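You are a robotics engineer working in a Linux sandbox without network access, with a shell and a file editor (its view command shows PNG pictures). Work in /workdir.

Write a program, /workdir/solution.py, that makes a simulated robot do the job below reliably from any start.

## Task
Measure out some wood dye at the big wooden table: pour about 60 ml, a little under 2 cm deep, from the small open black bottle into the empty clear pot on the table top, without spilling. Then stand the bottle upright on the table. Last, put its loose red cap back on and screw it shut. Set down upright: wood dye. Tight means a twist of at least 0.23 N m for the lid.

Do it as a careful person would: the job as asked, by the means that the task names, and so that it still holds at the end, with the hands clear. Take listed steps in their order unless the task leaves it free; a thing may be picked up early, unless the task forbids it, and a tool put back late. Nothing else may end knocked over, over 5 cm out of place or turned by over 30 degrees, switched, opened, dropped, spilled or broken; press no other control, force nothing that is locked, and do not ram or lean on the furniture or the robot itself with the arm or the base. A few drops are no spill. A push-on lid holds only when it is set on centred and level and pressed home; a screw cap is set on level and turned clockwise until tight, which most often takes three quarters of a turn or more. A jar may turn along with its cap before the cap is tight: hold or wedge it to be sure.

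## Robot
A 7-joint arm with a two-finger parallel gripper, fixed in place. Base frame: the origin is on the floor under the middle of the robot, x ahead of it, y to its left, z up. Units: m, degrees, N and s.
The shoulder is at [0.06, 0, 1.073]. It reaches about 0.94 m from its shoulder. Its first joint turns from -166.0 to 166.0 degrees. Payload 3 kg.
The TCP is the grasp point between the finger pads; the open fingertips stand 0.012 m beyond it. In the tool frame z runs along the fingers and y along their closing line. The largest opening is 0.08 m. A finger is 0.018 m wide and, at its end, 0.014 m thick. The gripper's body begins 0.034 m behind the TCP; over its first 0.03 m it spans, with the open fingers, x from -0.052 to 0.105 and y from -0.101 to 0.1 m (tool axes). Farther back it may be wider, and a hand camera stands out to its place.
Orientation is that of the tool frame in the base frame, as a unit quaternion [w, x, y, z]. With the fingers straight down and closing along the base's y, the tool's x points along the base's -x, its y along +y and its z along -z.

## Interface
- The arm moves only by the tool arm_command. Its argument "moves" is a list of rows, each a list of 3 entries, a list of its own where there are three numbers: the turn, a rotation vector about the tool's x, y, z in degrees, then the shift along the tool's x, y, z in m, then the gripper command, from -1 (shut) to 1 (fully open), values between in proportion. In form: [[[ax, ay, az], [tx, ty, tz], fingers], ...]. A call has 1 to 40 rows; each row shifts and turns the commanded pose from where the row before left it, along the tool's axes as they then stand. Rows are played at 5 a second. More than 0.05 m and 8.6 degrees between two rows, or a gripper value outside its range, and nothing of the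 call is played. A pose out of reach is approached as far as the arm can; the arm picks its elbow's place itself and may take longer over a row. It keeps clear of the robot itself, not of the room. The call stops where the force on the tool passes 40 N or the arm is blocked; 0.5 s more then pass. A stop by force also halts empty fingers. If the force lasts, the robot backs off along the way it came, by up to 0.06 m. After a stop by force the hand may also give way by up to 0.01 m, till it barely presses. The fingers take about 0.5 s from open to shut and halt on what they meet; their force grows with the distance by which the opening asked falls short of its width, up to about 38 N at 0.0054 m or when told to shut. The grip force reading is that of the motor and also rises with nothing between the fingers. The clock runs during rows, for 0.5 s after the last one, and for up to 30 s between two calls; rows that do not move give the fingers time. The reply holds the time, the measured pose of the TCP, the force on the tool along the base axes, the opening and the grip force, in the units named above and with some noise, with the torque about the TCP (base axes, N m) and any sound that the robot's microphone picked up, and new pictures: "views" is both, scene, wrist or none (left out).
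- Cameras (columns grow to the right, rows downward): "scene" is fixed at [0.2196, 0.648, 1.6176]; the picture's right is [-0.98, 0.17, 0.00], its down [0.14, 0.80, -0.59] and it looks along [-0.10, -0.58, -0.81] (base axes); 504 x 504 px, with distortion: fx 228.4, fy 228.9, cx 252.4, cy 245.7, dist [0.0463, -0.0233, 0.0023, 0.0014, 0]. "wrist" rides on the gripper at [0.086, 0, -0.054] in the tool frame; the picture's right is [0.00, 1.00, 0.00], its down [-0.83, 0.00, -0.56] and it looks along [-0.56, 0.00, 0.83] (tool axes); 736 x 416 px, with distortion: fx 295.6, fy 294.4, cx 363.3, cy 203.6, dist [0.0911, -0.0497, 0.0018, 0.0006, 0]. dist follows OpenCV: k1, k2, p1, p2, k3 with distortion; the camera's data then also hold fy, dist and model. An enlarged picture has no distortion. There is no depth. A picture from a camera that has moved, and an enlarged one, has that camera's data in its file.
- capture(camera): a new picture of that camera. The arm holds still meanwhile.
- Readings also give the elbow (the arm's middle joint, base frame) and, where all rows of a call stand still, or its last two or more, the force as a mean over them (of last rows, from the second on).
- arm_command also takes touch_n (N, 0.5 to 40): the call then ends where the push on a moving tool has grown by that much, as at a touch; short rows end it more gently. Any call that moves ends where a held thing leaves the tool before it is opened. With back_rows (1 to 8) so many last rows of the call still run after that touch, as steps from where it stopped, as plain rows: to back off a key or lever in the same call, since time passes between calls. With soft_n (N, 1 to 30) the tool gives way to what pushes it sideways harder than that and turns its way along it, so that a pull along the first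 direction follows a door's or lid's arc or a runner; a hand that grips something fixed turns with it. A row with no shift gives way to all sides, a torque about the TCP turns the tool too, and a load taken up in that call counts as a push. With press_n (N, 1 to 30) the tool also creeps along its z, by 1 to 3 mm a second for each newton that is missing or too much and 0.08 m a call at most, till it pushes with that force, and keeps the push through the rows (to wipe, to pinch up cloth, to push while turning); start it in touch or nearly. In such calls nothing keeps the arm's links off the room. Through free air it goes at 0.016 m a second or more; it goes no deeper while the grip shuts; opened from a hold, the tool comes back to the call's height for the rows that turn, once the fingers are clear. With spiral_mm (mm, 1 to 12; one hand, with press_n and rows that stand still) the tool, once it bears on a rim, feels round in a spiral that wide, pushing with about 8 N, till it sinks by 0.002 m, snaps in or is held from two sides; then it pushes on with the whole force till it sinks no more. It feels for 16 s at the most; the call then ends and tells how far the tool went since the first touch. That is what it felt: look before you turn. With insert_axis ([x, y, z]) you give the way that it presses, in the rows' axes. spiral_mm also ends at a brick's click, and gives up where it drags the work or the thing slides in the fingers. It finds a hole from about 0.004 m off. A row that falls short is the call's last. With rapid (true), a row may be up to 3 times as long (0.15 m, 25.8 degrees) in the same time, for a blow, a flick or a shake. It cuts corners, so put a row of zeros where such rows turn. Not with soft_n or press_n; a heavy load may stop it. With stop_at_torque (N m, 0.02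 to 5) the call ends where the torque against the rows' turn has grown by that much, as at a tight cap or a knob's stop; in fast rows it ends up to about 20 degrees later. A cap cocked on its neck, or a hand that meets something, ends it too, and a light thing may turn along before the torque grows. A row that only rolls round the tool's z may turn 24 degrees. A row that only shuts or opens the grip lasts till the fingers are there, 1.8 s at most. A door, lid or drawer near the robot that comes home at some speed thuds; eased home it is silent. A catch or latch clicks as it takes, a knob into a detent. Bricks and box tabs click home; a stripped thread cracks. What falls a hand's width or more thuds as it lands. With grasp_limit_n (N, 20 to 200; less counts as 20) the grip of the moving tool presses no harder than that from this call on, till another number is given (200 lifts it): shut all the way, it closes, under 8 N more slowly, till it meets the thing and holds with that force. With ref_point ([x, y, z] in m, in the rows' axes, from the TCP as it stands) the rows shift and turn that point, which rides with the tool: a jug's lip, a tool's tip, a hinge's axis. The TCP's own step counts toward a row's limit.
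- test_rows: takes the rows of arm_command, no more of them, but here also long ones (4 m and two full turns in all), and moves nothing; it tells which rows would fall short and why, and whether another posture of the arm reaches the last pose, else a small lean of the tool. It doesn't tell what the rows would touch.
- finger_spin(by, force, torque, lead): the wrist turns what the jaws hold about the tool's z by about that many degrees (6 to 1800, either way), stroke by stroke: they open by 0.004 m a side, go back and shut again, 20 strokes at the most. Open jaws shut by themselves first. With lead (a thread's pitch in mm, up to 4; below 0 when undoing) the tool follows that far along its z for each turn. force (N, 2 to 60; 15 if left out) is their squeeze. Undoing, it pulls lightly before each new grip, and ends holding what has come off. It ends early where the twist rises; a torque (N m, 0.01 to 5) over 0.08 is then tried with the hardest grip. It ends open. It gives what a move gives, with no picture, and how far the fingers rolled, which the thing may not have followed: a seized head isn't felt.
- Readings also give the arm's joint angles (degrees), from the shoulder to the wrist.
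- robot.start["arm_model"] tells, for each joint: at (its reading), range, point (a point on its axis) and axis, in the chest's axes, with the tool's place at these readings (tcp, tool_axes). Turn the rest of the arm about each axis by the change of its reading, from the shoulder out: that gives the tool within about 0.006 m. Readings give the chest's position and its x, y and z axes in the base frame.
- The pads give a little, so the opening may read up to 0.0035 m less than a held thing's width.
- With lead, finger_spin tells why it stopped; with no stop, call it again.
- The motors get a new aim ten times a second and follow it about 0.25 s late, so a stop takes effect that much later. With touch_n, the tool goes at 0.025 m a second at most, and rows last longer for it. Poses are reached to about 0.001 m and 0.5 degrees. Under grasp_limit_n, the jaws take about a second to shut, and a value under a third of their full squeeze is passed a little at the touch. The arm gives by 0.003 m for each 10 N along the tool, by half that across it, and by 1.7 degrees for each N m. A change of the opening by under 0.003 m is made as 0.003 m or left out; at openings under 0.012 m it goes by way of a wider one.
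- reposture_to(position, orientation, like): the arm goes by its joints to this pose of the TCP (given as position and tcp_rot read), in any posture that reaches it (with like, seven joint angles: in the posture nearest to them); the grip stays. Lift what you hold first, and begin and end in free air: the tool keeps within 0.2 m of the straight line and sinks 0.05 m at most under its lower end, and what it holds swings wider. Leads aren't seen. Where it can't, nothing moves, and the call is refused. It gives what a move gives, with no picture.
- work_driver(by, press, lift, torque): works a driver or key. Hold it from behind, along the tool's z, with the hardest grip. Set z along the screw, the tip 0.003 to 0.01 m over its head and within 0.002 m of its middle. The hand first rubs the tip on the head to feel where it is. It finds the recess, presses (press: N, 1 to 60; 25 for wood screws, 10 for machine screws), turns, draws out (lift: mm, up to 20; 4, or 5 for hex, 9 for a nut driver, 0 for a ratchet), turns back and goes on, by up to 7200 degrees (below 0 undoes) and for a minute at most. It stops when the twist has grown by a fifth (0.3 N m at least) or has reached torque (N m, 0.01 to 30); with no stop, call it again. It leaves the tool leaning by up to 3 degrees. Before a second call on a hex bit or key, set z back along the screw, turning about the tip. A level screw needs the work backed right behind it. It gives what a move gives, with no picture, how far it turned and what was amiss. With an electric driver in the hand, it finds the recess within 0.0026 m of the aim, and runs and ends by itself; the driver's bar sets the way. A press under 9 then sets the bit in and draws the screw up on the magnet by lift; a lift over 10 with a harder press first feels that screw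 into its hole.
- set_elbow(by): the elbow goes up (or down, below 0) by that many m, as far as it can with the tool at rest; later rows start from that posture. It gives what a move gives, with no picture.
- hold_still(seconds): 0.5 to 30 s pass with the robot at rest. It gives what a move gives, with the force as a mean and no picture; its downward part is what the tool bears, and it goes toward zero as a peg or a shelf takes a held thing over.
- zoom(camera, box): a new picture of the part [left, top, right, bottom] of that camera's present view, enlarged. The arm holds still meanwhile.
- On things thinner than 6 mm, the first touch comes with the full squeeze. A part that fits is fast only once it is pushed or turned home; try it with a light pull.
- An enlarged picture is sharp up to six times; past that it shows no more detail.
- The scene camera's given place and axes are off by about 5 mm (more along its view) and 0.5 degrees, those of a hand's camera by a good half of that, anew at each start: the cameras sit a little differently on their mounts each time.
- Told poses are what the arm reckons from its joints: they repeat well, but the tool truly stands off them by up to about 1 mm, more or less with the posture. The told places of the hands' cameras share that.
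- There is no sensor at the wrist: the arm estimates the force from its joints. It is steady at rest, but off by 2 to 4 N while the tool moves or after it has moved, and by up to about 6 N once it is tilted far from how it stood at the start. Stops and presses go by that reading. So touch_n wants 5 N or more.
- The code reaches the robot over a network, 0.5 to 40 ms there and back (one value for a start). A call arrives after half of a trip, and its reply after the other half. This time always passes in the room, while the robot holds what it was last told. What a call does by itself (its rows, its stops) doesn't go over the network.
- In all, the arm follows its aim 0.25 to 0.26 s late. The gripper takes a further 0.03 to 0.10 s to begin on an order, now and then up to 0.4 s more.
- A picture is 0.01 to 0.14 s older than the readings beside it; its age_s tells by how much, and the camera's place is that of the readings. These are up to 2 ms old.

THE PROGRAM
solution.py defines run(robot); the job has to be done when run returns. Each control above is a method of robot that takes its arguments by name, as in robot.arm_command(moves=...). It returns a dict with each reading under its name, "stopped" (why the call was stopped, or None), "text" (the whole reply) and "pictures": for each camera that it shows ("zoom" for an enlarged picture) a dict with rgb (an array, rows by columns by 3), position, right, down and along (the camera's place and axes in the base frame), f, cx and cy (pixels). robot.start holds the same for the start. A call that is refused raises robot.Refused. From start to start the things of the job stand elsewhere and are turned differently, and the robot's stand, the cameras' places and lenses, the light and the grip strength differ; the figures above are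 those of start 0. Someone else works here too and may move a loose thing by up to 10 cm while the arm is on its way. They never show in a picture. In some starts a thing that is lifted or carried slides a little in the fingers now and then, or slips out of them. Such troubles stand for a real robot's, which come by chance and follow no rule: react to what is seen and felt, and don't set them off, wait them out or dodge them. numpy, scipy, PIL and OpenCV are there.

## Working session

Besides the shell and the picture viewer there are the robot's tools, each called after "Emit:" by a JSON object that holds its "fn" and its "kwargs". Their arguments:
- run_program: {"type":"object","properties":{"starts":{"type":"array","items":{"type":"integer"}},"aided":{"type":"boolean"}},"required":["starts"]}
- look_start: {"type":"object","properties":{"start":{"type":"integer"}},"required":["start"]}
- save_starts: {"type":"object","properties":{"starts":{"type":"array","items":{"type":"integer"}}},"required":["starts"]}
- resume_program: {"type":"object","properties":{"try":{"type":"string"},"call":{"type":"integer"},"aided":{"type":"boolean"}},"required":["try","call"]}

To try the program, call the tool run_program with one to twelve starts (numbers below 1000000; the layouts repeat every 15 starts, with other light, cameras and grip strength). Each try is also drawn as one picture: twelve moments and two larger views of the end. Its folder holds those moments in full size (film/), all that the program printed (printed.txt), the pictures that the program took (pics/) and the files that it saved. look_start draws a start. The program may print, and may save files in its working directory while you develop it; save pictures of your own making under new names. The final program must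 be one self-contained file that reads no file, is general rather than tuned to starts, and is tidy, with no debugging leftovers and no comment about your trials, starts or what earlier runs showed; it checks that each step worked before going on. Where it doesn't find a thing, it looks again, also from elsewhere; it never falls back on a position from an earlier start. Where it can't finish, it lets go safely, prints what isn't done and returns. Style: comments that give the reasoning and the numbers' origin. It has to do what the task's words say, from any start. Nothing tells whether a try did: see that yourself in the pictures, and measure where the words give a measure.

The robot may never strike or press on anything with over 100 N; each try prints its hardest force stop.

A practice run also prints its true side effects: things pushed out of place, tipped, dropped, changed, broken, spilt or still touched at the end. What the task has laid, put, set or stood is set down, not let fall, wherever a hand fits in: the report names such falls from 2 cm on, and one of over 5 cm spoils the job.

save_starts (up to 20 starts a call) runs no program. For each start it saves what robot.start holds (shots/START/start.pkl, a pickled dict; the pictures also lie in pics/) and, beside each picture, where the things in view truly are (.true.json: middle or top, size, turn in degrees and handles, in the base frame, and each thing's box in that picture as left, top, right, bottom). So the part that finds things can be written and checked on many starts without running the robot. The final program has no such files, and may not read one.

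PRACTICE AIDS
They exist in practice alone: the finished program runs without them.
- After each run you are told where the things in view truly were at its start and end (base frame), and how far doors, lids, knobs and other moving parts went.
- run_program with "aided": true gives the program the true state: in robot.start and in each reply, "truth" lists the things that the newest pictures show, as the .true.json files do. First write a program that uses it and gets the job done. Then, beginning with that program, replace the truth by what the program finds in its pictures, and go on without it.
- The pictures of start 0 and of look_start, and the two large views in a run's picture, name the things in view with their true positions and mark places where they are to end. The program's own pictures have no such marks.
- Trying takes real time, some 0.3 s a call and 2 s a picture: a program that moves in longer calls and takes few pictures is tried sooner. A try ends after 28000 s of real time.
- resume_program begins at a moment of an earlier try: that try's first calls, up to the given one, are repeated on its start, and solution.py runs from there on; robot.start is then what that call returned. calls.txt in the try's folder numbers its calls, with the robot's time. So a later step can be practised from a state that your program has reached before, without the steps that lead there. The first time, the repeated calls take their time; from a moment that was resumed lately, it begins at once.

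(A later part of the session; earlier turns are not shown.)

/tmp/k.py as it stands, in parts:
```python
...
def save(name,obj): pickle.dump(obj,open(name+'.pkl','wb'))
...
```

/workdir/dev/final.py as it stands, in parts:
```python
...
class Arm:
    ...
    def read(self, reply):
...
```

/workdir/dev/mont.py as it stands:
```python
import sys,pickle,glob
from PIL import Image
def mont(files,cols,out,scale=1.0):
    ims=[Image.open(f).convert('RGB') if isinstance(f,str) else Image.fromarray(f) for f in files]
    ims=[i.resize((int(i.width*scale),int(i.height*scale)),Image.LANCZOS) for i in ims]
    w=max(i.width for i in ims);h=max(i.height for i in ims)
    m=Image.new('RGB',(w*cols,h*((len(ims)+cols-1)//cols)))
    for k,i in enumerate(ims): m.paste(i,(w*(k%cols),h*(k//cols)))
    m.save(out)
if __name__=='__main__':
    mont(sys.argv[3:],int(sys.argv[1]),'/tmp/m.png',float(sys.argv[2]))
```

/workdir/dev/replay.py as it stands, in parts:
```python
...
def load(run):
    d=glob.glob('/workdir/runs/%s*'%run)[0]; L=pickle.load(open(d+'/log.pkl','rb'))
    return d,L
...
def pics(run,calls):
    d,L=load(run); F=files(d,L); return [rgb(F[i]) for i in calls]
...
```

Emit:
{"fn": "run_program", "kwargs": {"starts": [118,119,120,121,122,123,124,125], "aided": true}}

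```text
start 118: the program ran to its end; ended at 425 s after 320 calls; force stops 2, the hardest at 44 N; side effects: none; picture: runs/029_start118/film.png
truly, at the start (base frame, m): wood dye bottle middle [0.408, 0.412, 0.944], turned -3.0 degrees; odds pot middle [0.642, 0.178, 0.912], turned 38.0 degrees; main table top [0.896, 0.352, 0.87], turned -45.0 degrees; lid middle [0.495, 0.325, 0.878], turned -135.0 degrees; release spray can middle [0.58, 0.368, 0.945], turned -165.0 degrees
truly, at the end (base frame, m): wood dye bottle middle [0.41, 0.417, 0.944], turned -158.0 degrees; odds pot middle [0.642, 0.178, 0.912], turned 38.0 degrees; main table top [0.896, 0.352, 0.87], turned -45.0 degrees; lid middle [0.41, 0.417, 1.014], turned 65.0 degrees; release spray can middle [0.58, 0.368, 0.945], turned -165.0 degrees; work cap middle [0.525, 0.735, 1.076]; rag middle [0.416, 0.628, 0.895], its own corners [[0.447, 0.594, 0.871], [0.314, 0.575, 0.878], [0.378, 0.562, 0.924], [0.539, 0.617, 0.876]], 16% lying open; rag middle [0.284, 0.562, 0.872], its own corners [[0.235, 0.664, 0.871], [0.174, 0.575, 0.871], [0.338, 0.465, 0.871], [0.386, 0.558, 0.871]], 100% lying open; rag middle [0.597, 0.538, 0.892], its own corners [[0.659, 0.483, 0.871], [0.535, 0.445, 0.871], [0.535, 0.542, 0.878], [0.684, 0.54, 0.877]], 23% lying open
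truly, parts that move: bench vice jaw slides from -14 (shut) to 36 (open) mm: 0 at the start, 0 to 0 on the way, 0 at the end
The pot holds 60 ml.
Setback: there is no room for the hand at the cap.
Done.

start 119: the program ran to its end; ended at 468 s after 361 calls; force stops 2, the hardest at 41 N; side effects: none; picture: runs/029_start119/film.png
truly, at the start (base frame, m): wood dye bottle middle [0.486, 0.504, 0.944], turned -122.0 degrees; odds pot middle [0.66, 0.232, 0.912], turned -1.0 degrees; main table top [0.896, 0.423, 0.87], turned -45.0 degrees
truly, at the end (base frame, m): wood dye bottle middle [0.479, 0.518, 0.944], turned 98.0 degrees; odds pot middle [0.66, 0.232, 0.912], turned -1.0 degrees; main table top [0.896, 0.423, 0.87], turned -45.0 degrees; lid middle [0.479, 0.518, 1.014], turned 11.0 degrees; release spray can middle [0.58, 0.439, 0.945], turned -165.0 degrees; work cap middle [0.525, 0.805, 1.076]; rag middle [0.597, 0.609, 0.892], its own corners [[0.659, 0.553, 0.871], [0.535, 0.515, 0.871], [0.535, 0.612, 0.878], [0.684, 0.611, 0.877]], 23% lying open; rag middle [0.416, 0.699, 0.895], its own corners [[0.447, 0.665, 0.871], [0.314, 0.646, 0.878], [0.378, 0.633, 0.924], [0.539, 0.688, 0.876]], 16% lying open; rag middle [0.284, 0.633, 0.872], its own corners [[0.235, 0.734, 0.871], [0.174, 0.646, 0.871], [0.338, 0.535, 0.871], [0.386, 0.628, 0.871]], 100% lying open; bench vice jaw middle [0.488, 0.872, 1.006], slid to 0.0 (shut -0.014, open 0.036); round file middle [0.817, 0.534, 0.884], turned -50.0 degrees
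truly, parts that move: bench vice jaw slides from -14 (shut) to 36 (open) mm: 0 at the start, 0 to 0 on the way, 0 at the end; bench vice screw turns from -1260 (shut) to 3240 (open) degrees: 0 at the start, 0 to 0 on the way, 0 at the end
The pot holds 64 ml.
Setback: there is no room for the hand at the cap.
The cap stood on the rim.
The cap stood on the rim.
Done.

start 120: the program ran to its end; ended at 591 s after 501 calls; force stops 0; side effects: spilled 135 ml or g; something was spilt; picture: runs/029_start120/film.png
truly, at the start (base frame, m): wood dye bottle middle [0.391, 0.459, 0.944], turned 32.0 degrees; odds pot middle [0.553, 0.246, 0.912], turned 152.0 degrees; main table top [0.861, 0.387, 0.87], turned -45.0 degrees; rag middle [0.249, 0.597, 0.872], its own corners [[0.2, 0.699, 0.871], [0.139, 0.611, 0.871], [0.302, 0.5, 0.871], [0.35, 0.593, 0.871]], 100% lying open
truly, at the end (base frame, m): wood dye bottle middle [0.393, 0.447, 0.944], turned 33.0 degrees; odds pot middle [0.552, 0.246, 0.912], turned 152.0 degrees; main table top [0.861, 0.387, 0.87], turned -45.0 degrees; release spray can middle [0.544, 0.403, 0.945], turned -165.0 degrees; lid middle [0.46, 0.361, 0.878], turned -135.0 degrees; rag middle [0.249, 0.597, 0.872], its own corners [[0.2, 0.699, 0.871], [0.139, 0.611, 0.871], [0.302, 0.5, 0.871], [0.35, 0.593, 0.871]], 100% lying open; rag middle [0.38, 0.664, 0.895], its own corners [[0.411, 0.63, 0.871], [0.279, 0.61, 0.878], [0.342, 0.598, 0.924], [0.504, 0.652, 0.876]], 16% lying open; work cap middle [0.49, 0.77, 1.076]; rag middle [0.562, 0.573, 0.892], its own corners [[0.623, 0.518, 0.871], [0.5, 0.48, 0.871], [0.5, 0.577, 0.878], [0.649, 0.575, 0.877]], 23% lying open
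truly, parts that move: bench vice jaw slides from -14 (shut) to 36 (open) mm: 0 at the start, 0 to 0 on the way, 0 at the end; bench vice screw turns from -1260 (shut) to 3240 (open) degrees: 0 at the start, 0 to 0 on the way, 0 at the end
Setback: the pot is not where it was.
Setback: the bottle has slid in the fingers.
Setback: the bottle has slid in the fingers.
Setback: the bottle has slid in the fingers.
Setback: what the hand held slipped out.
Setback: the bottle has slid in the fingers.
Not done: measuring out the dye and standing the bottle; putting the cap on; screwing it down; tightening it.

start 121: the program ran to its end; ended at 804 s after 640 calls; force stops 2, the hardest at 41 N; side effects: none; picture: runs/029_start121/film.png
truly, at the start (base frame, m): wood dye bottle middle [0.419, 0.495, 0.944], turned -177.0 degrees; odds pot middle [0.618, 0.26, 0.912], turned 33.0 degrees; main table top [0.861, 0.458, 0.87], turned -45.0 degrees
truly, at the end (base frame, m): wood dye bottle middle [0.372, 0.561, 0.944], turned -28.0 degrees; odds pot middle [0.618, 0.26, 0.912], turned 33.0 degrees; main table top [0.861, 0.458, 0.87], turned -45.0 degrees; lid middle [0.372, 0.561, 1.014], turned 34.0 degrees; release spray can middle [0.544, 0.474, 0.945], turned -165.0 degrees; work cap middle [0.489, 0.841, 1.076]; rag middle [0.38, 0.734, 0.895], its own corners [[0.411, 0.701, 0.871], [0.278, 0.681, 0.878], [0.342, 0.668, 0.924], [0.503, 0.723, 0.876]], 16% lying open; rag middle [0.249, 0.668, 0.872], its own corners [[0.199, 0.77, 0.871], [0.139, 0.681, 0.871], [0.302, 0.571, 0.871], [0.35, 0.664, 0.871]], 100% lying open; rag middle [0.562, 0.644, 0.892], its own corners [[0.623, 0.589, 0.871], [0.5, 0.551, 0.871], [0.5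, 0.648, 0.878], [0.649, 0.646, 0.877]], 23% lying open
truly, parts that move: bench vice jaw slides from -14 (shut) to 36 (open) mm: 0 at the start, 0 to 0 on the way, 0 at the end; bench vice screw turns from -1260 (shut) to 3240 (open) degrees: 0 at the start, 0 to 0 on the way, 0 at the end
Setback: the pot is not where it was.
Setback: what the hand held slipped out.
Setback: the bottle has slid in the fingers.
Setback: the bottle has slid in the fingers.
The pot holds 61 ml.
Done.

start 122: the program ran to its end; ended at 416 s after 320 calls; force stops 2, the hardest at 42 N; side effects: none; picture: runs/029_start122/film.png
truly, at the start (base frame, m): wood dye bottle middle [0.517, 0.538, 0.944], turned -65.0 degrees; odds pot middle [0.675, 0.302, 0.912], turned -172.0 degrees; main table top [0.932, 0.458, 0.87], turned -45.0 degrees; rag middle [0.32, 0.668, 0.872], its own corners [[0.27, 0.77, 0.871], [0.21, 0.681, 0.871], [0.373, 0.571, 0.871], [0.421, 0.664, 0.871]], 100% lying open
truly, at the end (base frame, m): wood dye bottle middle [0.518, 0.532, 0.944], turned 137.0 degrees; odds pot middle [0.675, 0.302, 0.912], turned -172.0 degrees; main table top [0.932, 0.458, 0.87], turned -45.0 degrees; lid middle [0.518, 0.532, 1.014], turned -14.0 degrees; release spray can middle [0.615, 0.474, 0.945], turned -165.0 degrees; work cap middle [0.56, 0.841, 1.076]; rag middle [0.633, 0.644, 0.892], its own corners [[0.694, 0.589, 0.871], [0.57, 0.551, 0.871], [0.57, 0.647, 0.878], [0.719, 0.646, 0.877]], 23% lying open; rag middle [0.451, 0.734, 0.895], its own corners [[0.482, 0.7, 0.871], [0.349, 0.681, 0.878], [0.413, 0.668, 0.924], [0.574, 0.723, 0.876]], 16% lying open; rag middle [0.32, 0.668, 0.872], its own corners [[0.27,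 0.77, 0.871], [0.21, 0.681, 0.871], [0.373, 0.571, 0.871], [0.421, 0.664, 0.871]], 100% lying open; round file middle [0.852, 0.569, 0.884], turned -50.0 degrees; sanding block middle [0.82, 0.453, 0.886], turned -40.0 degrees
truly, parts that move: bench vice jaw slides from -14 (shut) to 36 (open) mm: 0 at the start, 0 to 0 on the way, 0 at the end
Setback: the bottle is not where it was.
The pot holds 61 ml.
Done.

start 123: the program ran to its end; ended at 455 s after 344 calls; force stops 2, the hardest at 42 N; side effects: none; picture: runs/029_start123/film.png
truly, at the start (base frame, m): wood dye bottle middle [0.458, 0.477, 0.944], turned -177.0 degrees; odds pot middle [0.61, 0.265, 0.912], turned -18.0 degrees; main table top [0.896, 0.422, 0.87], turned -45.0 degrees; rag middle [0.285, 0.633, 0.872], its own corners [[0.235, 0.734, 0.871], [0.174, 0.646, 0.871], [0.338, 0.535, 0.871], [0.386, 0.628, 0.871]], 100% lying open; lid middle [0.495, 0.396, 0.878], turned -135.0 degrees
truly, at the end (base frame, m): wood dye bottle middle [0.428, 0.492, 0.944], turned 28.0 degrees; odds pot middle [0.61, 0.265, 0.912], turned -18.0 degrees; main table top [0.896, 0.422, 0.87], turned -45.0 degrees; lid middle [0.428, 0.492, 1.014], turned 64.0 degrees; release spray can middle [0.58, 0.438, 0.945], turned -165.0 degrees; work cap middle [0.525, 0.805, 1.076]; rag middle [0.416, 0.699, 0.895], its own corners [[0.447, 0.665, 0.871], [0.314, 0.646, 0.878], [0.378, 0.633, 0.924], [0.539, 0.688, 0.876]], 16% lying open; rag middle [0.597, 0.608, 0.892], its own corners [[0.659, 0.553, 0.871], [0.535, 0.515, 0.871], [0.535, 0.612, 0.878], [0.684, 0.611, 0.877]], 23% lying open; rag middle [0.285, 0.633, 0.872], its own corners [[0.235, 0.734, 0.871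], [0.174, 0.646, 0.871], [0.338, 0.535, 0.871], [0.386, 0.628, 0.871]], 100% lying open
truly, parts that move: bench vice jaw slides from -14 (shut) to 36 (open) mm: 0 at the start, 0 to 0 on the way, 0 at the end
The pot holds 62 ml.
Setback: the cap is not where it was.
Done.

start 124: the program ran to its end; ended at 151 s after 224 calls; force stops 0; side effects: bottle tipped; spilled 80 ml or g; something was spilt; picture: runs/029_start124/film.png
truly, at the start (base frame, m): wood dye bottle middle [0.426, 0.376, 0.944], turned 113.0 degrees; odds pot middle [0.623, 0.202, 0.912], turned -12.0 degrees; main table top [0.896, 0.352, 0.87], turned -45.0 degrees; release spray can middle [0.58, 0.368, 0.945], turned -165.0 degrees; lid middle [0.495, 0.325, 0.878], turned -135.0 degrees; rag middle [0.597, 0.538, 0.892], its own corners [[0.659, 0.483, 0.871], [0.535, 0.444, 0.871], [0.535, 0.541, 0.878], [0.684, 0.54, 0.877]], 23% lying open; rusty steel bar middle [0.75, 0.24, 0.876], turned -65.0 degrees
truly, at the end (base frame, m): wood dye bottle middle [0.499, 0.298, 0.9], turned 50.0 degrees; odds pot middle [0.623, 0.202, 0.912], turned -12.0 degrees; main table top [0.896, 0.352, 0.87], turned -45.0 degrees
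Setback: what the hand held slipped out.
Setback: the open bottle is not to be seen.
Setback: the open bottle is not to be seen.
Setback: the open bottle is not to be seen.
Setback: the open bottle is not to be seen.
Setback: the open bottle is not to be seen.
Not done: measuring out the dye and standing the bottle; putting the cap on; screwing it down; tightening it.

start 125: the program ran to its end; ended at 465 s after 350 calls; force stops 2, the hardest at 43 N; side effects: none; picture: runs/029_start125/film.png
truly, at the start (base frame, m): wood dye bottle middle [0.434, 0.451, 0.944], turned 23.0 degrees; odds pot middle [0.616, 0.261, 0.912], turned -37.0 degrees; main table top [0.896, 0.422, 0.87], turned -45.0 degrees; lid middle [0.495, 0.396, 0.878], turned -135.0 degrees; release spray can middle [0.58, 0.438, 0.945], turned -165.0 degrees
truly, at the end (base frame, m): wood dye bottle middle [0.396, 0.501, 0.944], turned -137.0 degrees; odds pot middle [0.616, 0.261, 0.912], turned -37.0 degrees; main table top [0.896, 0.422, 0.87], turned -45.0 degrees; lid middle [0.396, 0.501, 1.014], turned 35.0 degrees; release spray can middle [0.58, 0.438, 0.945], turned -165.0 degrees; work cap middle [0.525, 0.805, 1.076]; rag middle [0.416, 0.699, 0.895], its own corners [[0.447, 0.665, 0.871], [0.314, 0.646, 0.878], [0.378, 0.633, 0.924], [0.539, 0.688, 0.876]], 16% lying open; rag middle [0.285, 0.633, 0.872], its own corners [[0.235, 0.734, 0.871], [0.174, 0.646, 0.871], [0.338, 0.535, 0.871], [0.386, 0.628, 0.871]], 100% lying open; rag middle [0.597, 0.608, 0.892], its own corners [[0.659, 0.553, 0.871], [0.535, 0.515, 0.871], [0.535, 0.612, 0.878], [0.684, 0.611, 0.877]], 23% lying open; bench vice jaw middle [0.489, 0.872, 1.006], slid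 to 0.0 (shut -0.014, open 0.036)
truly, parts that move: bench vice jaw slides from -14 (shut) to 36 (open) mm: 0 at the start, 0 to 0 on the way, 0 at the end; bench vice screw turns from -1260 (shut) to 3240 (open) degrees: 0 at the start, 0 to 0 on the way, 0 at the end
The pot holds 62 ml.
Setback: there is no room for the hand at the cap.
Done.
```

```bash
cd /workdir; cut -c1-150 runs/029_start120/notes.txt | grep -v -E "follow (collar|cap)" | head -120
```

```text
#4 find [ 397.   459.7 1002.4]
#19 find [460.5 358.6 876.4]
#43 fit_pot [0.7 1. ] 0.9232
#43 survey pot [553.3 245.1 869. ] ceiling 0.1811
#43 FAKE pot [-31.9  24.1   0. ]
#61 held_collar [50.7  2.9  2.4] 0.9487
#64 held_collar [50.4  3.   2.7] 0.9143
#69 fit_pot [-7.4  1.3] 0.1308
#69 pour_dye SETBACK the pot is not where it was
#69 choose_spot [392.  461.6 869.2] from [390.5 458.2 869.2] -35 0.04523 (55, np.float64(0.009635077160295331))
#73 held_collar [46.6  2.4  2.5] 0.3141
#75 touch_down False [387.6 462.7 965.2] -2.9
#76 touch_down True [387.5 462.4 959.4] -0.6
#88 find None
#93 find [ 391.1  459.7 1000.1]
#108 find [458.7 361.1 877. ]
#132 fit_pot [ 1.  -1.4] 0.9162
#132 survey pot [552.9 245.3 869.1] ceiling 0.1799
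#150 held_collar [52.   3.5  1.8] 1.766
#153 held_collar [31.   1.7 -0.3] -0.8387
#153 choose_spot [391.4 463.  869.5] from [389.8 460.8 869.5] -35 0.0447 (50, np.float64(0.01004182713148255))
#156 held_collar [31.1  1.6 -0.2] -0.6483
#158 touch_down False [390.  464.5 982.1] -2.7
#159 touch_down True [391.  464.5 969.2] -1.3
#170 find None
#175 find [ 390.3  449.8 1000.5]
#190 find [458.3 360.6 877.7]
#214 fit_pot [ 0.7 -1.4] 0.9088
#214 survey pot [552.3 245.  869.7] ceiling 0.1815
#232 held_collar [36.   1.6 -0. ] 92.4
#232 choose_spot [390.9 447.7 869.9] from [389.5 450.5 869.9] -35 0.05 (50, np.float64(0.013154585229654328))
#238 held_collar [38.3  2.2 -2.1] 6.551
#240 touch_down False [389.7 449.2 973.2] -0.1
#241 touch_down True [389.7 449.2 962.7] 0.8
#250 find [ 394.9  448.9 1000.8]
#265 find [457.8 360.7 878. ]
#289 fit_pot [ 1.3 -1.1] 0.9121
#289 survey pot [551.4 244.8 870. ] ceiling 0.178
#307 held_collar [50.9  2.5  2.3] 0.3112
#310 held_collar [50.7  2.6  2.5] 0.01233
#315 fit_pot [1. 4.] 0.6849
#315 fit_pot [-1.4 -0.2] 0.7135
#315 liquid_depth None
#320 held_collar [42.4  2.5  7.7] 0.2405
#320 pour_dye SETBACK the bottle has slid in the fingers
#320 choose_spot [392.8 446.3 870.1] from [393.9 448.1 870.1] -35 0.04548 (50, np.float64(0.011040440516747121))
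#325 held_collar [42.2  2.5  7.6] -0.1764
#327 touch_down SETBACK what the hand held slipped out
#337 find None
#342 find [ 393.8  445.9 1001. ]
#357 find [457.7 360.6 878.1]
#381 fit_pot [ 0.7 -1.4] 0.9147
#381 survey pot [551.5 245.2 870.1] ceiling 0.1804
#399 held_collar [51.4  2.8  2.2] 0.765
#402 held_collar [51.1  2.9  2.5] 0.4387
#408 fit_pot [0.7 3.4] 0.6971
#408 fit_pot [-1.4  0.1] 0.7134
#408 liquid_depth None
#413 held_collar [51.   3.   2.4] 0.428
#415 fit_pot [-1.4  0.1] 0.4152
#420 held_collar [51.1  2.9  2.4] 0.542
#420 tip_to 68 68.04
#422 ripple 0
#426 held_collar [51.3  3.   2.3] 0.5778
#426 tip_to 70 70.1
#428 ripple 3.727
#432 held_collar [51.2  3.2  2.3] 0.5535
#432 tip_to 72 72.1
#434 ripple 3.224
#438 held_collar [51.2  3.1  2.2] 0.2624
#438 tip_to 72 72.17
#445 fit_pot [1.  3.4] 0.7046
#445 liquid_depth None
#450 held_collar [43.9  2.7  2.8] 0.0195
#452 fit_pot [-1.1 -0.2] 0.5241
#457 held_collar [44.2  2.6  2.7] 0.08371
#457 tip_to 74.17 74.1
#459 ripple 4.315
#463 held_collar [44.1  2.7  2.7] 0.07302
#463 tip_to 76.17 76.15
#465 ripple 4.654
#469 held_collar [44.   2.6  2.7] 0.1238
#469 tip_to 78.17 78.24
#471 ripple 4.788
#475 held_collar [44.   2.6  2.8] 0.04741
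#475 tip_to 78.17 78.28
#482 fit_pot [0.7 3.4] 0.7071
#482 liquid_depth None
#487 held_collar [42.3  2.6  2.7] -0.2255
#487 pour_dye SETBACK the bottle has slid in the fingers
#487 choose_spot [392.2 445.9 870.1] from [392.7 446.9 870.1] -35 0.04118 (50, np.float64(0.012958231072074684))
#492 held_collar [42.5  2.7  5.5] 1.025
#494 touch_down False [385.4 446.3 970.2] 0
#495 touch_down True [385.2 446.5 958.5] -0.2
```

```bash
cd /workdir; cut -c1-150 runs/029_start124/notes.txt | head -40; echo; cut -c1-150 runs/029_start121/notes.txt | grep -v -E "follow (collar|cap)" | head -70
```

```text
#3 find [ 421.6  374.1 1003.6]
#7 follow collar [ 422.4  372.9 1002.1] [-2.1  1.6] table 0.8712 [-1.1 -0.5 -0.3 -4.9 -1.6 -1.4]
#11 follow collar [ 425.7  376.1 1002.5] [ 2.9 -3.5] table 0.8716 [ 1.5  1.2  0.6 -9.6 -0.6  0.7]
#17 follow collar [ 425.7  376.  1001.3] [-0.6 -0.9] table 0.8704 [ 3.3  1.8  1.9 -5.4 -6.7 -3.2]
#18 find [493.8 325.9 878.4]
#23 follow collar [ 425.8  375.9 1000.2] [-0.6 -0.6] table 0.8693 [ 0.8  0.4  2.9 -8.   0.9  1.8]
#28 follow collar [ 425.8  375.9 1000.3] [0.1 0.4] table 0.8694 [-0.3  2.1  3.2 -2.2  4.8  1.4]
#42 fit_pot [-1.1 -0.8] 0.9084
#42 survey pot [622.7 201.1 869.4] ceiling 0.1795
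#42 FAKE cap [-70.6  37.7   0. ]
#47 follow collar [ 425.7  375.9 1000.9] [0.8 0.8] table 0.8700 [ 1.1  2.   2.6 -3.3  0.2  0.3]
#50 follow collar [ 425.7  375.9 1000.7] [1.4 0.1] table 0.8698 [0.9 3.4 2.9 2.1 1.1 0. ]
#53 follow collar [ 425.7  375.9 1000.6] [-0.  -0.3] table 0.8697 [0.7 3.5 2.9 2.1 1.8 0.1]
#56 follow collar [ 425.7  375.9 1000.7] [-0.2  0.2] table 0.8698 [0.8 3.3 2.9 1.7 1.3 0. ]
#60 held_collar [50.8  0.4  1.9] -0.1135
#61 move SETBACK what the hand held slipped out
#72 find None
#80 find None
#85 find None
#93 find None
#99 find None
#99 survey SETBACK the open bottle is not to be seen
#103 find None
#108 find None
#115 find None
#124 find None
#129 find None
#130 survey SETBACK the open bottle is not to be seen
#134 find None
#140 find None
#149 find None
#157 find None
#162 find None
#162 survey SETBACK the open bottle is not to be seen
#166 find None
#170 find None
#178 find None
#186 find None
#191 find None
#192 survey SETBACK the open bottle is not to be seen

#3 find [ 419.2  498.3 1002.1]
#17 locate SETBACK the bottle is not where it was
#17 follow SETBACK the bottle is not where it was
#17 find None
#23 find [459.9 432.9 877.9]
#42 fit_pot [ 0.1 -0.5] 0.8987
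#42 survey pot [618.8 261.1 869.8] ceiling 0.1804
#42 FAKE pot [ 10.  -17.3   0. ]
#60 held_collar [50.6 -0.4  2.1] -0.02254
#63 held_collar [50.3 -0.2  2.4] 0.1337
#68 fit_pot [6.4 3.1] 0.05498
#68 pour_dye SETBACK the pot is not where it was
#68 choose_spot [398.7 518.4 869.7] from [418.7 495.6 869.7] -35 0.05 (55, np.float64(0.010871029291664822))
#72 held_collar [50.4 -0.3  2.4] 0.3701
#74 touch_down False [396.3 517.2 964. ] -3.3
#75 touch_down True [395.8 517.5 950. ] -0.3
#84 find None
#89 find [ 398.5  519.2 1000.6]
#104 find [460.  432.6 877.5]
#128 fit_pot [ 0.7 -2. ] 0.9007
#128 survey pot [618.6 260.8 869.5] ceiling 0.1803
#146 held_collar [51.  -0.4  2.3] 0.283
#147 move SETBACK what the hand held slipped out
#157 find None
#162 find [ 397.3  516.3 1000.6]
#177 find [460.1 432.6 877.7]
#201 fit_pot [-0.8 -1.1] 0.8986
#201 survey pot [618.5 261.  869.7] ceiling 0.1804
#219 held_collar [51.3 -0.3  1.6] 0.2541
#222 held_collar [51.1 -0.1  1.8] 0.2652
#228 fit_pot [ 0.7 -0.8] 0.7264
#228 fit_pot [0.1 0.1] 0.6166
#228 liquid_depth None
#233 held_collar [45.3 -0.4  3.6] 0.03664
#235 fit_pot [-0.8  0.1] 0.4946
#240 held_collar [45.4 -0.4  3.5] -0.1687
#240 tip_to 68 68.14
#242 ripple 2.06
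#246 held_collar [45.4 -0.4  3.6] 0.0824
#246 tip_to 70 69.8
#248 ripple 1.842
#252 held_collar [45.4 -0.4  3.6] 0.245
#252 tip_to 72 72.11
#254 ripple 2.002
#258 held_collar [45.4 -0.4  3.6] 0.2953
#258 tip_to 72 72.05
#265 fit_pot [ 1.  -0.5] 0.7109
#265 liquid_depth None
#270 held_collar [42.4 -0.4  3.7] 0.02732
#270 pour_dye SETBACK the bottle has slid in the fingers
#270 choose_spot [397.9 518.6 869.9] from [397.3 516.1 869.9] -35 0.05 (55, np.float64(0.011298210187080548))
#275 held_collar [42.2 -0.3  3.8] -0.178
#277 touch_down False [394.8 516.7 969.7] -2.9
#278 touch_down True [394.7 517.1 958.4] -1.4
#288 find None
#293 find [ 398.9  508.8 1000.8]
#308 find [460.1 432.5 877.8]
#332 fit_pot [-0.2 -1.4] 0.8927
#332 survey pot [618.8 261.  869.8] ceiling 0.1802
#350 held_collar [51.  -0.5  1.7] 0.3292
#353 held_collar [50.7 -0.4  2. ] 0.1794
#359 fit_pot [ 0.7 -0.8] 0.7224
#359 fit_pot [0.1 0.1] 0.6188
#359 liquid_depth None
#364 held_collar [50.8 -0.5  1.8] 0.04463
#366 fit_pot [-1.4  0.4] 0.4039
#371 held_collar [51.1 -0.4  1.8] 0.4217
#371 tip_to 74.11 74.16
#373 ripple 1.857
#377 held_collar [51.  -0.4  1.7] 0.3679
```

```bash
cd /workdir/dev; cat > lst.py <<'E'
import sys,pickle,glob,numpy as np
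np.set_printoptions(suppress=True,precision=1,linewidth=200)
def lst(run,a,b,text=False):
    d=glob.glob('/workdir/runs/%s'%run)[0]; L=pickle.load(open(d+'/log.pkl','rb'))
    for i in range(a,b+1):
        n,k,r=L[i]
        if isinstance(r,str): print(i,n,r); continue
        T={t['name']:t for t in r.get('truth',[])}
        bt=T.get('wood dye bottle')
        print(i,n[:8],len(k.get('moves',[])),'t%.1f'%r['time'],np.array(r['position'])*1000,'F',np.array(r['contact_force']),'gap %.1f'%(r['finger_gap']*1000),r['finger_force'],(r['stopped'] or '')[:80],r.get('sound') or '', '' if bt is None or not r['pictures'] else np.array(bt.get('middle',bt.get('position')))*1000)
        if text: print(r['text'][:600])
if __name__=='__main__': lst(sys.argv[1],int(sys.argv[2]),int(sys.argv[3]),len(sys.argv)>4)
E
python3 lst.py 029_start124 56 68; python3 lst.py 029_start124 61 61 t; echo; python3 lst.py 029_start120 147 160;  echo; python3 lst.py 029_start120 228 242; echo;  python3 lst.py 029_start120 310 330
```

```text
61 arm_comm 9 t55.7 [ 424.1  375.4 1103.2] F [-1.6 -1.8 -3.5] gap 0.0 16.7 stopped in row 8: the held thing left the tool; the commanded pose is now the me  
time: 55.7
position: [0.4241, 0.3754, 1.1032]
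tcp_rot: [-0.066, 0.704, 0.066, 0.704]
contact_force: [-1.6, -1.8, -3.5]
moment: [-0.02, 0.08, -0.54]
finger_gap: 0.0
finger_force: 16.7
joint angles: [25.7, -14.9, 32.5, 148.8, -120.6, 56.6, -31.4]
elbow: [0.028, 0.034, 1.396]
joints allow a turn about the tool's z of: [150.0, -180.0]
chest position: [0.0001, 0.0003, 1.073]
chest axes: [[1.0, 0.0, 0.0], [0.0, 1.0, -0.0001], [0.0, 0.0001, 1.0]]
heard: thud
stopped in row 8: the held thing left the tool; the commanded pose is now the measured one

147 arm_comm 1 t151.6 [388.2 460.1 948.6] F [ 3.5  3.3 -1.8] gap 57.8 35.8   
148 arm_comm 3 t152.8 [387.8 459.9 960.3] F [ 3.2  3.5 -4.5] gap 57.8 36.1   
149 hold_sti 0 t153.8 [387.9 459.9 960.2] F [ 3.3  3.6 -4.5] gap 57.8 36.3   

Traceback (most recent call last):
  File "/workdir/dev/lst.py", line 12, in <module>
    if __name__=='__main__': lst(sys.argv[1],int(sys.argv[2]),int(sys.argv[3]),len(sys.argv)>4)
                             ~~~^^^^^^^^^^^^^^^^^^^^^^^^^^^^^^^^^^^^^^^^^^^^^^^^^^^^^^^^^^^^^^^
  File "/workdir/dev/lst.py", line 10, in lst
    print(i,n[:8],len(k.get('moves',[])),'t%.1f'%r['time'],np.array(r['position'])*1000,'F',np.array(r['contact_force']),'gap %.1f'%(r['finger_gap']*1000),r['finger_force'],(r['stopped'] or '')[:80],r.get('sound') or '', '' if bt is None or not r['pictures'] else np.array(bt.get('middle',bt.get('position')))*1000)
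                                                 ~^^^^^^^^
KeyError: 'time'
Traceback (most recent call last):
  File "/workdir/dev/lst.py", line 12, in <module>
    if __name__=='__main__': lst(sys.argv[1],int(sys.argv[2]),int(sys.argv[3]),len(sys.argv)>4)
                             ~~~^^^^^^^^^^^^^^^^^^^^^^^^^^^^^^^^^^^^^^^^^^^^^^^^^^^^^^^^^^^^^^^
  File "/workdir/dev/lst.py", line 10, in lst
    print(i,n[:8],len(k.get('moves',[])),'t%.1f'%r['time'],np.array(r['position'])*1000,'F',np.array(r['contact_force']),'gap %.1f'%(r['finger_gap']*1000),r['finger_force'],(r['stopped'] or '')[:80],r.get('sound') or '', '' if bt is None or not r['pictures'] else np.array(bt.get('middle',bt.get('position')))*1000)
                                                 ~^^^^^^^^
KeyError: 'time'
Traceback (most recent call last):
  File "/workdir/dev/lst.py", line 12, in <module>
    if __name__=='__main__': lst(sys.argv[1],int(sys.argv[2]),int(sys.argv[3]),len(sys.argv)>4)
                             ~~~^^^^^^^^^^^^^^^^^^^^^^^^^^^^^^^^^^^^^^^^^^^^^^^^^^^^^^^^^^^^^^^
  File "/workdir/dev/lst.py", line 10, in lst
    print(i,n[:8],len(k.get('moves',[])),'t%.1f'%r['time'],np.array(r['position'])*1000,'F',np.array(r['contact_force']),'gap %.1f'%(r['finger_gap']*1000),r['finger_force'],(r['stopped'] or '')[:80],r.get('sound') or '', '' if bt is None or not r['pictures'] else np.array(bt.get('middle',bt.get('position')))*1000)
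                                                 ~^^^^^^^^
KeyError: 'time'
Traceback (most recent call last):
  File "/workdir/dev/lst.py", line 12, in <module>
    if __name__=='__main__': lst(sys.argv[1],int(sys.argv[2]),int(sys.argv[3]),len(sys.argv)>4)
                             ~~~^^^^^^^^^^^^^^^^^^^^^^^^^^^^^^^^^^^^^^^^^^^^^^^^^^^^^^^^^^^^^^^
  File "/workdir/dev/lst.py", line 10, in lst
    print(i,n[:8],len(k.get('moves',[])),'t%.1f'%r['time'],np.array(r['position'])*1000,'F',np.array(r['contact_force']),'gap %.1f'%(r['finger_gap']*1000),r['finger_force'],(r['stopped'] or '')[:80],r.get('sound') or '', '' if bt is None or not r['pictures'] else np.array(bt.get('middle',bt.get('position')))*1000)
                                                 ~^^^^^^^^
KeyError: 'time'
```

```bash
cd /workdir; grep -l "slipped out" runs/*/notes.txt runs/*/printed.txt 2>/dev/null; ls runs | wc -l; ls runs | cut -c1-3 | uniq -c | tr '\n' ' '
```

```text
runs/026_start3/notes.txt
runs/029_start120/notes.txt
runs/029_start121/notes.txt
runs/029_start124/notes.txt
runs/026_start3/printed.txt
runs/029_start120/printed.txt
runs/029_start121/printed.txt
runs/029_start124/printed.txt
74
      1 002       1 003       1 004       1 005       1 006       1 007       1 008       1 009       1 010       1 011       2 012       6 013       1 014       1 015       1 016       1 017       1 018       1 019       1 020       1 021       1 022       1 023       2 024       8 025       8 026      12 027       8 028       8 029 
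```

```bash
cd /workdir/dev; cat > lst.py <<'E'
import sys,pickle,glob,numpy as np
np.set_printoptions(suppress=True,precision=1,linewidth=200)
def lst(run,a,b,text=False):
    d=glob.glob('/workdir/runs/%s'%run)[0]; L=pickle.load(open(d+'/log.pkl','rb'))
    for i in range(a,b+1):
        n,k,r=L[i]
        if isinstance(r,str): print(i,n,r); continue
        if 'time' not in r:
            T={t['name']:t for t in r.get('truth',[])}; bt=T.get('wood dye bottle')
            print(i,n,None if bt is None else {k:v for k,v in bt.items() if k in('middle','centre','position','yaw','tilt')}); continue
        print(i,n[:8],len(k.get('moves',[])),'t%.1f'%r['time'],np.array(r['position'])*1000,'F',np.array(r['contact_force']),'gap %.1f'%(r['finger_gap']*1000),r['finger_force'],(r['stopped'] or '')[:50],'THUD' if 'heard' in r['text'] else '')
if __name__=='__main__': lst(sys.argv[1],int(sys.argv[2]),int(sys.argv[3]),len(sys.argv)>4)
E
python3 lst.py 029_start124 56 64; echo; python3 lst.py 026_start3 57 63; echo; python3 lst.py 029_start121 143 149;  echo; python3 lst.py 029_start120 147 160;  echo; python3 lst.py 029_start120 228 242; echo;  python3 lst.py 029_start120 310 330
```

```text
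56 zoom {'centre': [0.426, 0.376, 0.944], 'yaw': 113.0, 'tilt': 0}
57 arm_comm 1 t51.3 [424.1 374.8 950. ] F [-3.1 -1.9 -3.4] gap 58.2 21.0  
58 arm_comm 4 t52.7 [424.4 374.8 961.9] F [-1.3 -3.6 -5.5] gap 58.2 20.6  
59 hold_sti 0 t53.7 [424.3 374.9 961.9] F [-1.4 -3.4 -5.5] gap 58.2 20.9  
60 zoom {'centre': [0.426, 0.375, 0.956], 'yaw': 113.0, 'tilt': 0}
61 arm_comm 9 t55.7 [ 424.1  375.4 1103.2] F [-1.6 -1.8 -3.5] gap 0.0 16.7 stopped in row 8: the held thing left the tool; th THUD
62 arm_comm 1 t56.8 [ 424.2  375.3 1103.5] F [-2.  -2.7 -3.6] gap 80.0 0.1  
63 arm_comm 4 t58.1 [ 384.7  367.6 1103.5] F [-2.5 -1.8 -3.5] gap 80.0 0.0  
64 arm_comm 1 t58.8 [ 385.   367.6 1103.5] F [-2.5 -1.6 -3.4] gap 80.0 0.1  

57 arm_comm 1 t54.4 [456.1 475.9 949.9] F [-0.5 -1.3 -1. ] gap 58.1 37.7  
58 arm_comm 3 t55.5 [455.8 475.7 961.6] F [-1.  -0.5 -3.8] gap 58.1 37.7  
59 hold_sti 0 t56.6 [455.8 475.8 961.4] F [-0.8 -0.4 -3.9] gap 58.1 38.1  
60 zoom {'centre': [0.458, 0.476, 0.955], 'yaw': -177.0, 'tilt': 0}
61 arm_comm 9 t58.1 [ 455.9  475.3 1052.4] F [-1.8 -2.  -0.5] gap 0.0 28.8 stopped in row 5: the held thing left the tool; th 
62 arm_comm 1 t59.2 [ 456.1  475.6 1052.5] F [-1.4 -1.8 -1.2] gap 79.9 0.2  
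63 arm_comm 4 t60.6 [ 417.7  465.  1051.9] F [-1.5 -0.9  0.3] gap 79.9 0.0  

143 arm_comm 1 t149.5 [396.  517.4 949.8] F [ 2.7  3.1 -2.1] gap 57.7 36.8  
144 arm_comm 4 t150.8 [395.4 517.5 961.6] F [ 3.2  4.1 -3.9] gap 57.7 36.7  
145 hold_sti 0 t151.8 [395.4 517.6 961.4] F [ 3.2  4.  -3.9] gap 57.7 36.9  
146 zoom {'centre': [0.397, 0.518, 0.956], 'yaw': -173.0, 'tilt': 0}
147 arm_comm 9 t153.4 [ 395.3  517.2 1028. ] F [ 1.8  3.8 -0.6] gap 0.0 28.6 stopped in row 4: the held thing left the tool; th 
148 arm_comm 1 t154.5 [ 395.5  517.3 1028.2] F [ 3.1  3.  -2.1] gap 80.1 0.0  
149 arm_comm 4 t155.8 [ 359.2  502.5 1028.6] F [ 3.3  1.9 -1.7] gap 80.1 0.1  

147 arm_comm 1 t151.6 [388.2 460.1 948.6] F [ 3.5  3.3 -1.8] gap 57.8 35.8  
148 arm_comm 3 t152.8 [387.8 459.9 960.3] F [ 3.2  3.5 -4.5] gap 57.8 36.1  
149 hold_sti 0 t153.8 [387.9 459.9 960.2] F [ 3.3  3.6 -4.5] gap 57.8 36.3  
150 zoom {'centre': [0.391, 0.459, 0.956], 'yaw': 34.0, 'tilt': 1}
151 arm_comm 9 t156.2 [ 388.3  460.1 1129.5] F [ 4.4  3.1 -3.6] gap 58.5 35.9  
152 hold_sti 0 t157.2 [ 388.1  460.2 1129.2] F [ 4.2  3.1 -3.5] gap 58.5 36.1  
153 zoom {'centre': [0.388, 0.459, 1.104], 'yaw': 39.0, 'tilt': 1}
154 arm_comm 1 t158.1 [ 392.2  464.9 1129.3] F [ 3.4  2.1 -3. ] gap 58.5 35.9  
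155 hold_sti 0 t159.2 [ 392.2  465.2 1129.6] F [ 4.3  2.8 -3.5] gap 58.5 36.2  
156 zoom {'centre': [0.393, 0.464, 1.105], 'yaw': 39.0, 'tilt': 1}
157 arm_comm 1 t159.9 [ 392.2  465.2 1129.6] F [ 4.3  2.9 -3.5] gap 58.5 36.2  
158 arm_comm 30 t166.5 [390.  464.5 982.1] F [ 3.7  3.6 -2.7] gap 58.5 36.0  
159 arm_comm 23 t170.4 [391.  464.5 969.2] F [ 3.6  3.2 -1.3] gap 58.5 36.0 stopped in row 17: the force on the tool changed b 
160 arm_comm 1 t171.3 [391.  464.5 969. ] F [ 3.5  3.  -2.8] gap 79.9 0.0  

228 zoom {'centre': [0.39, 0.451, 0.944], 'yaw': 30.0, 'tilt': 0}
229 arm_comm 1 t236.4 [387.6 449.6 949.8] F [ 3.   2.9 -0.5] gap 58.2 35.8  
230 arm_comm 3 t237.5 [387.7 449.7 961.9] F [ 2.8  3.1 -0.7] gap 57.5 34.0  
231 hold_sti 0 t238.5 [387.8 449.7 961.9] F [ 3.4  3.6 -2. ] gap 57.7 35.7  
232 zoom {'centre': [0.391, 0.449, 0.944], 'yaw': 33.0, 'tilt': 1}
233 arm_comm 40 t247.2 [ 514.2  266.2 1027.9] F [-0.1  0.3 -0.4] gap 57.4 35.3  
234 arm_comm 23 t252.4 [ 454.6  266.7 1109. ] F [-0.1 -0.3 -1.3] gap 57.4 34.6  
235 arm_comm 2 t253.3 [ 453.8  266.8 1131.6] F [ 0.  -0.9 -1.2] gap 57.4 35.1  
236 arm_comm 10 t255.8 [ 357.   437.8 1131.9] F [ 0.4 -1.1  0.5] gap 57.4 34.2  
237 hold_sti 0 t256.9 [ 356.5  438.  1131. ] F [ 0.2 -0.8  0.4] gap 57.4 35.1  
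238 zoom {'centre': [0.34, 0.432, 1.127], 'yaw': 90.0, 'tilt': 85}
239 arm_comm 13 t260.6 [ 388.6  448.9 1131.6] F [ 3.3  1.7 -1.9] gap 57.4 35.0  
240 arm_comm 32 t267.5 [389.7 449.2 973.2] F [ 3.2  2.1 -0.1] gap 57.4 35.0  
241 arm_comm 23 t271.0 [389.7 449.2 962.7] F [4.2 2.8 0.8] gap 57.4 35.2 stopped in row 15: the force on the tool changed b 
242 arm_comm 1 t271.9 [389.6 449.2 962.6] F [ 4.1  2.8 -0.1] gap 79.9 0.1  

310 zoom {'centre': [0.395, 0.447, 1.122], 'yaw': 33.0, 'tilt': 0}
311 arm_comm 15 t344.7 [ 327.2  201.9 1128. ] F [ 1.5  1.6 -3. ] gap 57.3 35.7  
312 arm_comm 8 t346.8 [327.9 202.  979.6] F [ 1.6  2.4 -2. ] gap 57.3 35.9  
313 hold_sti 0 t348.3 [327.8 201.9 980. ] F [ 1.5  2.4 -1.9] gap 57.3 35.8  
314 hold_sti 0 t349.4 [327.8 201.9 979.9] F [ 1.5  2.4 -2. ] gap 57.3 36.1  
315 zoom {'centre': [0.33, 0.198, 0.969], 'yaw': -24.0, 'tilt': 0}
316 arm_comm 8 t351.8 [ 327.4  202.8 1128.4] F [ 1.6  2.  -4. ] gap 57.3 35.9  
317 arm_comm 9 t354.1 [ 490.9  274.2 1128. ] F [ 2.2  2.3 -3.2] gap 57.3 36.2  
318 arm_comm 17 t358.1 [487.5 274.6 991.1] F [ 0.   0.6 -0.9] gap 57.1 35.5  
319 hold_sti 0 t359.1 [487.5 274.7 991.1] F [ 0.1  0.7 -0.9] gap 57.0 36.0  
320 zoom {'centre': [0.48, 0.277, 0.978], 'yaw': 5.0, 'tilt': 60}
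321 arm_comm 18 t363.4 [ 486.   276.5 1064.1] F [ 1.5  1.  -2.9] gap 57.0 34.9  
322 arm_comm 4 t364.8 [ 485.7  275.5 1128.2] F [ 2.1  1.5 -2.5] gap 57.0 35.4  
323 arm_comm 11 t367.5 [ 384.8  446.6 1128.4] F [ 4.8  2.6 -1.5] gap 57.0 35.4  
324 hold_sti 0 t368.5 [ 384.9  446.2 1128.8] F [ 4.3  2.7 -1.9] gap 57.0 35.6  
325 zoom {'centre': [0.393, 0.447, 1.114], 'yaw': 33.0, 'tilt': 0}
326 arm_comm 1 t369.3 [ 384.9  446.2 1128.8] F [ 4.4  2.6 -1.9] gap 57.0 35.3  
327 arm_comm 32 t373.3 [ 384.9  446.3 1041.5] F [3.8 2.  0.5] gap 0.0 25.9 stopped in row 18: the held thing left the tool; t THUD
328 arm_comm 1 t374.4 [ 385.1  446.3 1041.2] F [3.7 2.2 0.4] gap 79.9 0.1  
329 arm_comm 4 t375.9 [ 346.8  433.8 1041.1] F [ 5.1  3.2 -1.4] gap 79.9 0.0  
330 arm_comm 2 t376.8 [ 345.9  433.4 1077.9] F [ 2.4  3.2 -0.7] gap 79.9 0.0  
```

```bash
cd /workdir/dev; cat > slides.py <<'E'
import sys,glob,pickle,re,numpy as np
np.set_printoptions(suppress=True,precision=1,linewidth=200)
for d in sorted(glob.glob('/workdir/runs/0[23]*_*')):
    if int(d.split('/')[-1][:3])<int(sys.argv[1]): continue
    try: N=open(d+'/notes.txt').read().splitlines(); L=pickle.load(open(d+'/log.pkl','rb'))
    except Exception: continue
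    prev=None; out=[]; grasps=0
    for n in N:
        w=n.split()
        if w[1]=='follow' and w[2]=='collar': prev='new'
        if 'slipped out' in n and w[1] in('move','touch_down'): out.append('%s OUT'%w[0])
        if w[1]=='held_collar':
            m=re.search(r'\[([^\]]*)\] (\S+)',n)
            if not m: out.append(w[0]+' none'); continue
            c=np.array([float(x) for x in m.group(1).split()]+[float(m.group(2))])
            if isinstance(prev,str): prev=np.array([50.9,c[1],2.,0.3]); grasps+=1
            if np.abs(c-prev)[[0,2,3]].max()>1.3: out.append('%s %s'%(w[0],(c-prev)[[0,2,3]]))
            prev=c
    if out: print(d.split('/')[-1],grasps,'; '.join(out))
E
python3 slides.py 24
```

```text
024_start0 1 #73 [-0.2 -1.8  0.8]
026_start3 2 #61 OUT
026_start4 2 #60 [ 3.4 -0.8  7.6]; #64 [-3.3  1.5 -7.9]
027_start101 1 #124 [ 1.4 -0.1  1.7]
027_start102 1 #74 [ 0.  -1.5  0.4]; #132 [-0.1  1.5  0.3]
027_start104 1 #75 [ 0.2 -1.6  1.1]
027_start107 1 #78 [-1.3  0.3  0.2]; #88 [-0.7  1.4 -0.1]
027_start108 2 #175 [-4.9 -5.4  8.9]; #180 [-0.1  0.  -1.5]
027_start111 1 #83 [-0.7 -1.6 -0. ]
027_start112 1 #74 [ 0.  -1.9  0.3]
028_start102 2 #109 [-5.4 -1.5  3.2]; #116 [-0.6 -3.3  4. ]; #121 [-1.7  3.4 -2.9]; #205 [-0.2 -2.3  1.4]
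028_start108 2 #73 [-2.2 -4.8  8. ]
028_start109 1 #63 [0.5 0.1 1.7]
028_start117 1 #180 none
029_start119 1 #84 [-0.5  1.6 -0.1]
029_start120 5 #73 [-3.8 -0.2 -0.6]; #150 [ 1.1 -0.2  1.5]; #153 [-21.   -2.1  -2.6]; #232 [-14.9  -2.   92.1]; #238 [  2.3  -2.1 -85.8]; #320 [-8.3  5.2  0.2]; #327 OUT; #450 [-7.3  0.6 -0.2]; #487 [-1.7 -0.1 -0.3]; #492 [0.2 2.8 1.3]
029_start121 5 #147 OUT; #233 [-5.8  1.8 -0.2]; #270 [-3.   0.1 -0.3]; #401 [-3.8  2.8 -1.1]; #432 [-4.8 -0.7  0.6]; #550 [-0.5 -1.7  0. ]
029_start124 1 #61 OUT
```

```bash
cd /workdir/dev; cat > /tmp/a.py <<'E'
exec(open('/workdir/dev/replay.py').read())
P=pics('029_start120',[232,153,238])
rows=[np.hstack([cv2.resize(p,(440,440)) for p in P]+[np.zeros((440,440,3),np.uint8)])]
Q=[]
for run in ['028_start109','028_start113','027_start111','028_start116']:
    d,L=load(run); N=open(d+'/notes.txt').read().splitlines()
    i=[int(n.split()[0][1:]) for n in N if n.split()[1]=='fit_pot']
    lv=[int(n.split()[0][1:]) for n in N if n.split()[1]=='liquid_depth' and 'None' not in n][0]
    j=[k for k in i if k>lv][0]
    Q+=pics(run,[j]); print(run,j,Q[-1].shape)
rows.append(np.hstack([cv2.resize(p,(440,440)) for p in Q]))
Image.fromarray(np.vstack(rows)).save('/tmp/m.png')
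E
python3 /tmp/a.py
```

```text
028_start109 174 (416, 736, 3)
028_start113 174 (416, 736, 3)
027_start111 177 (416, 736, 3)
028_start116 212 (416, 736, 3)
```

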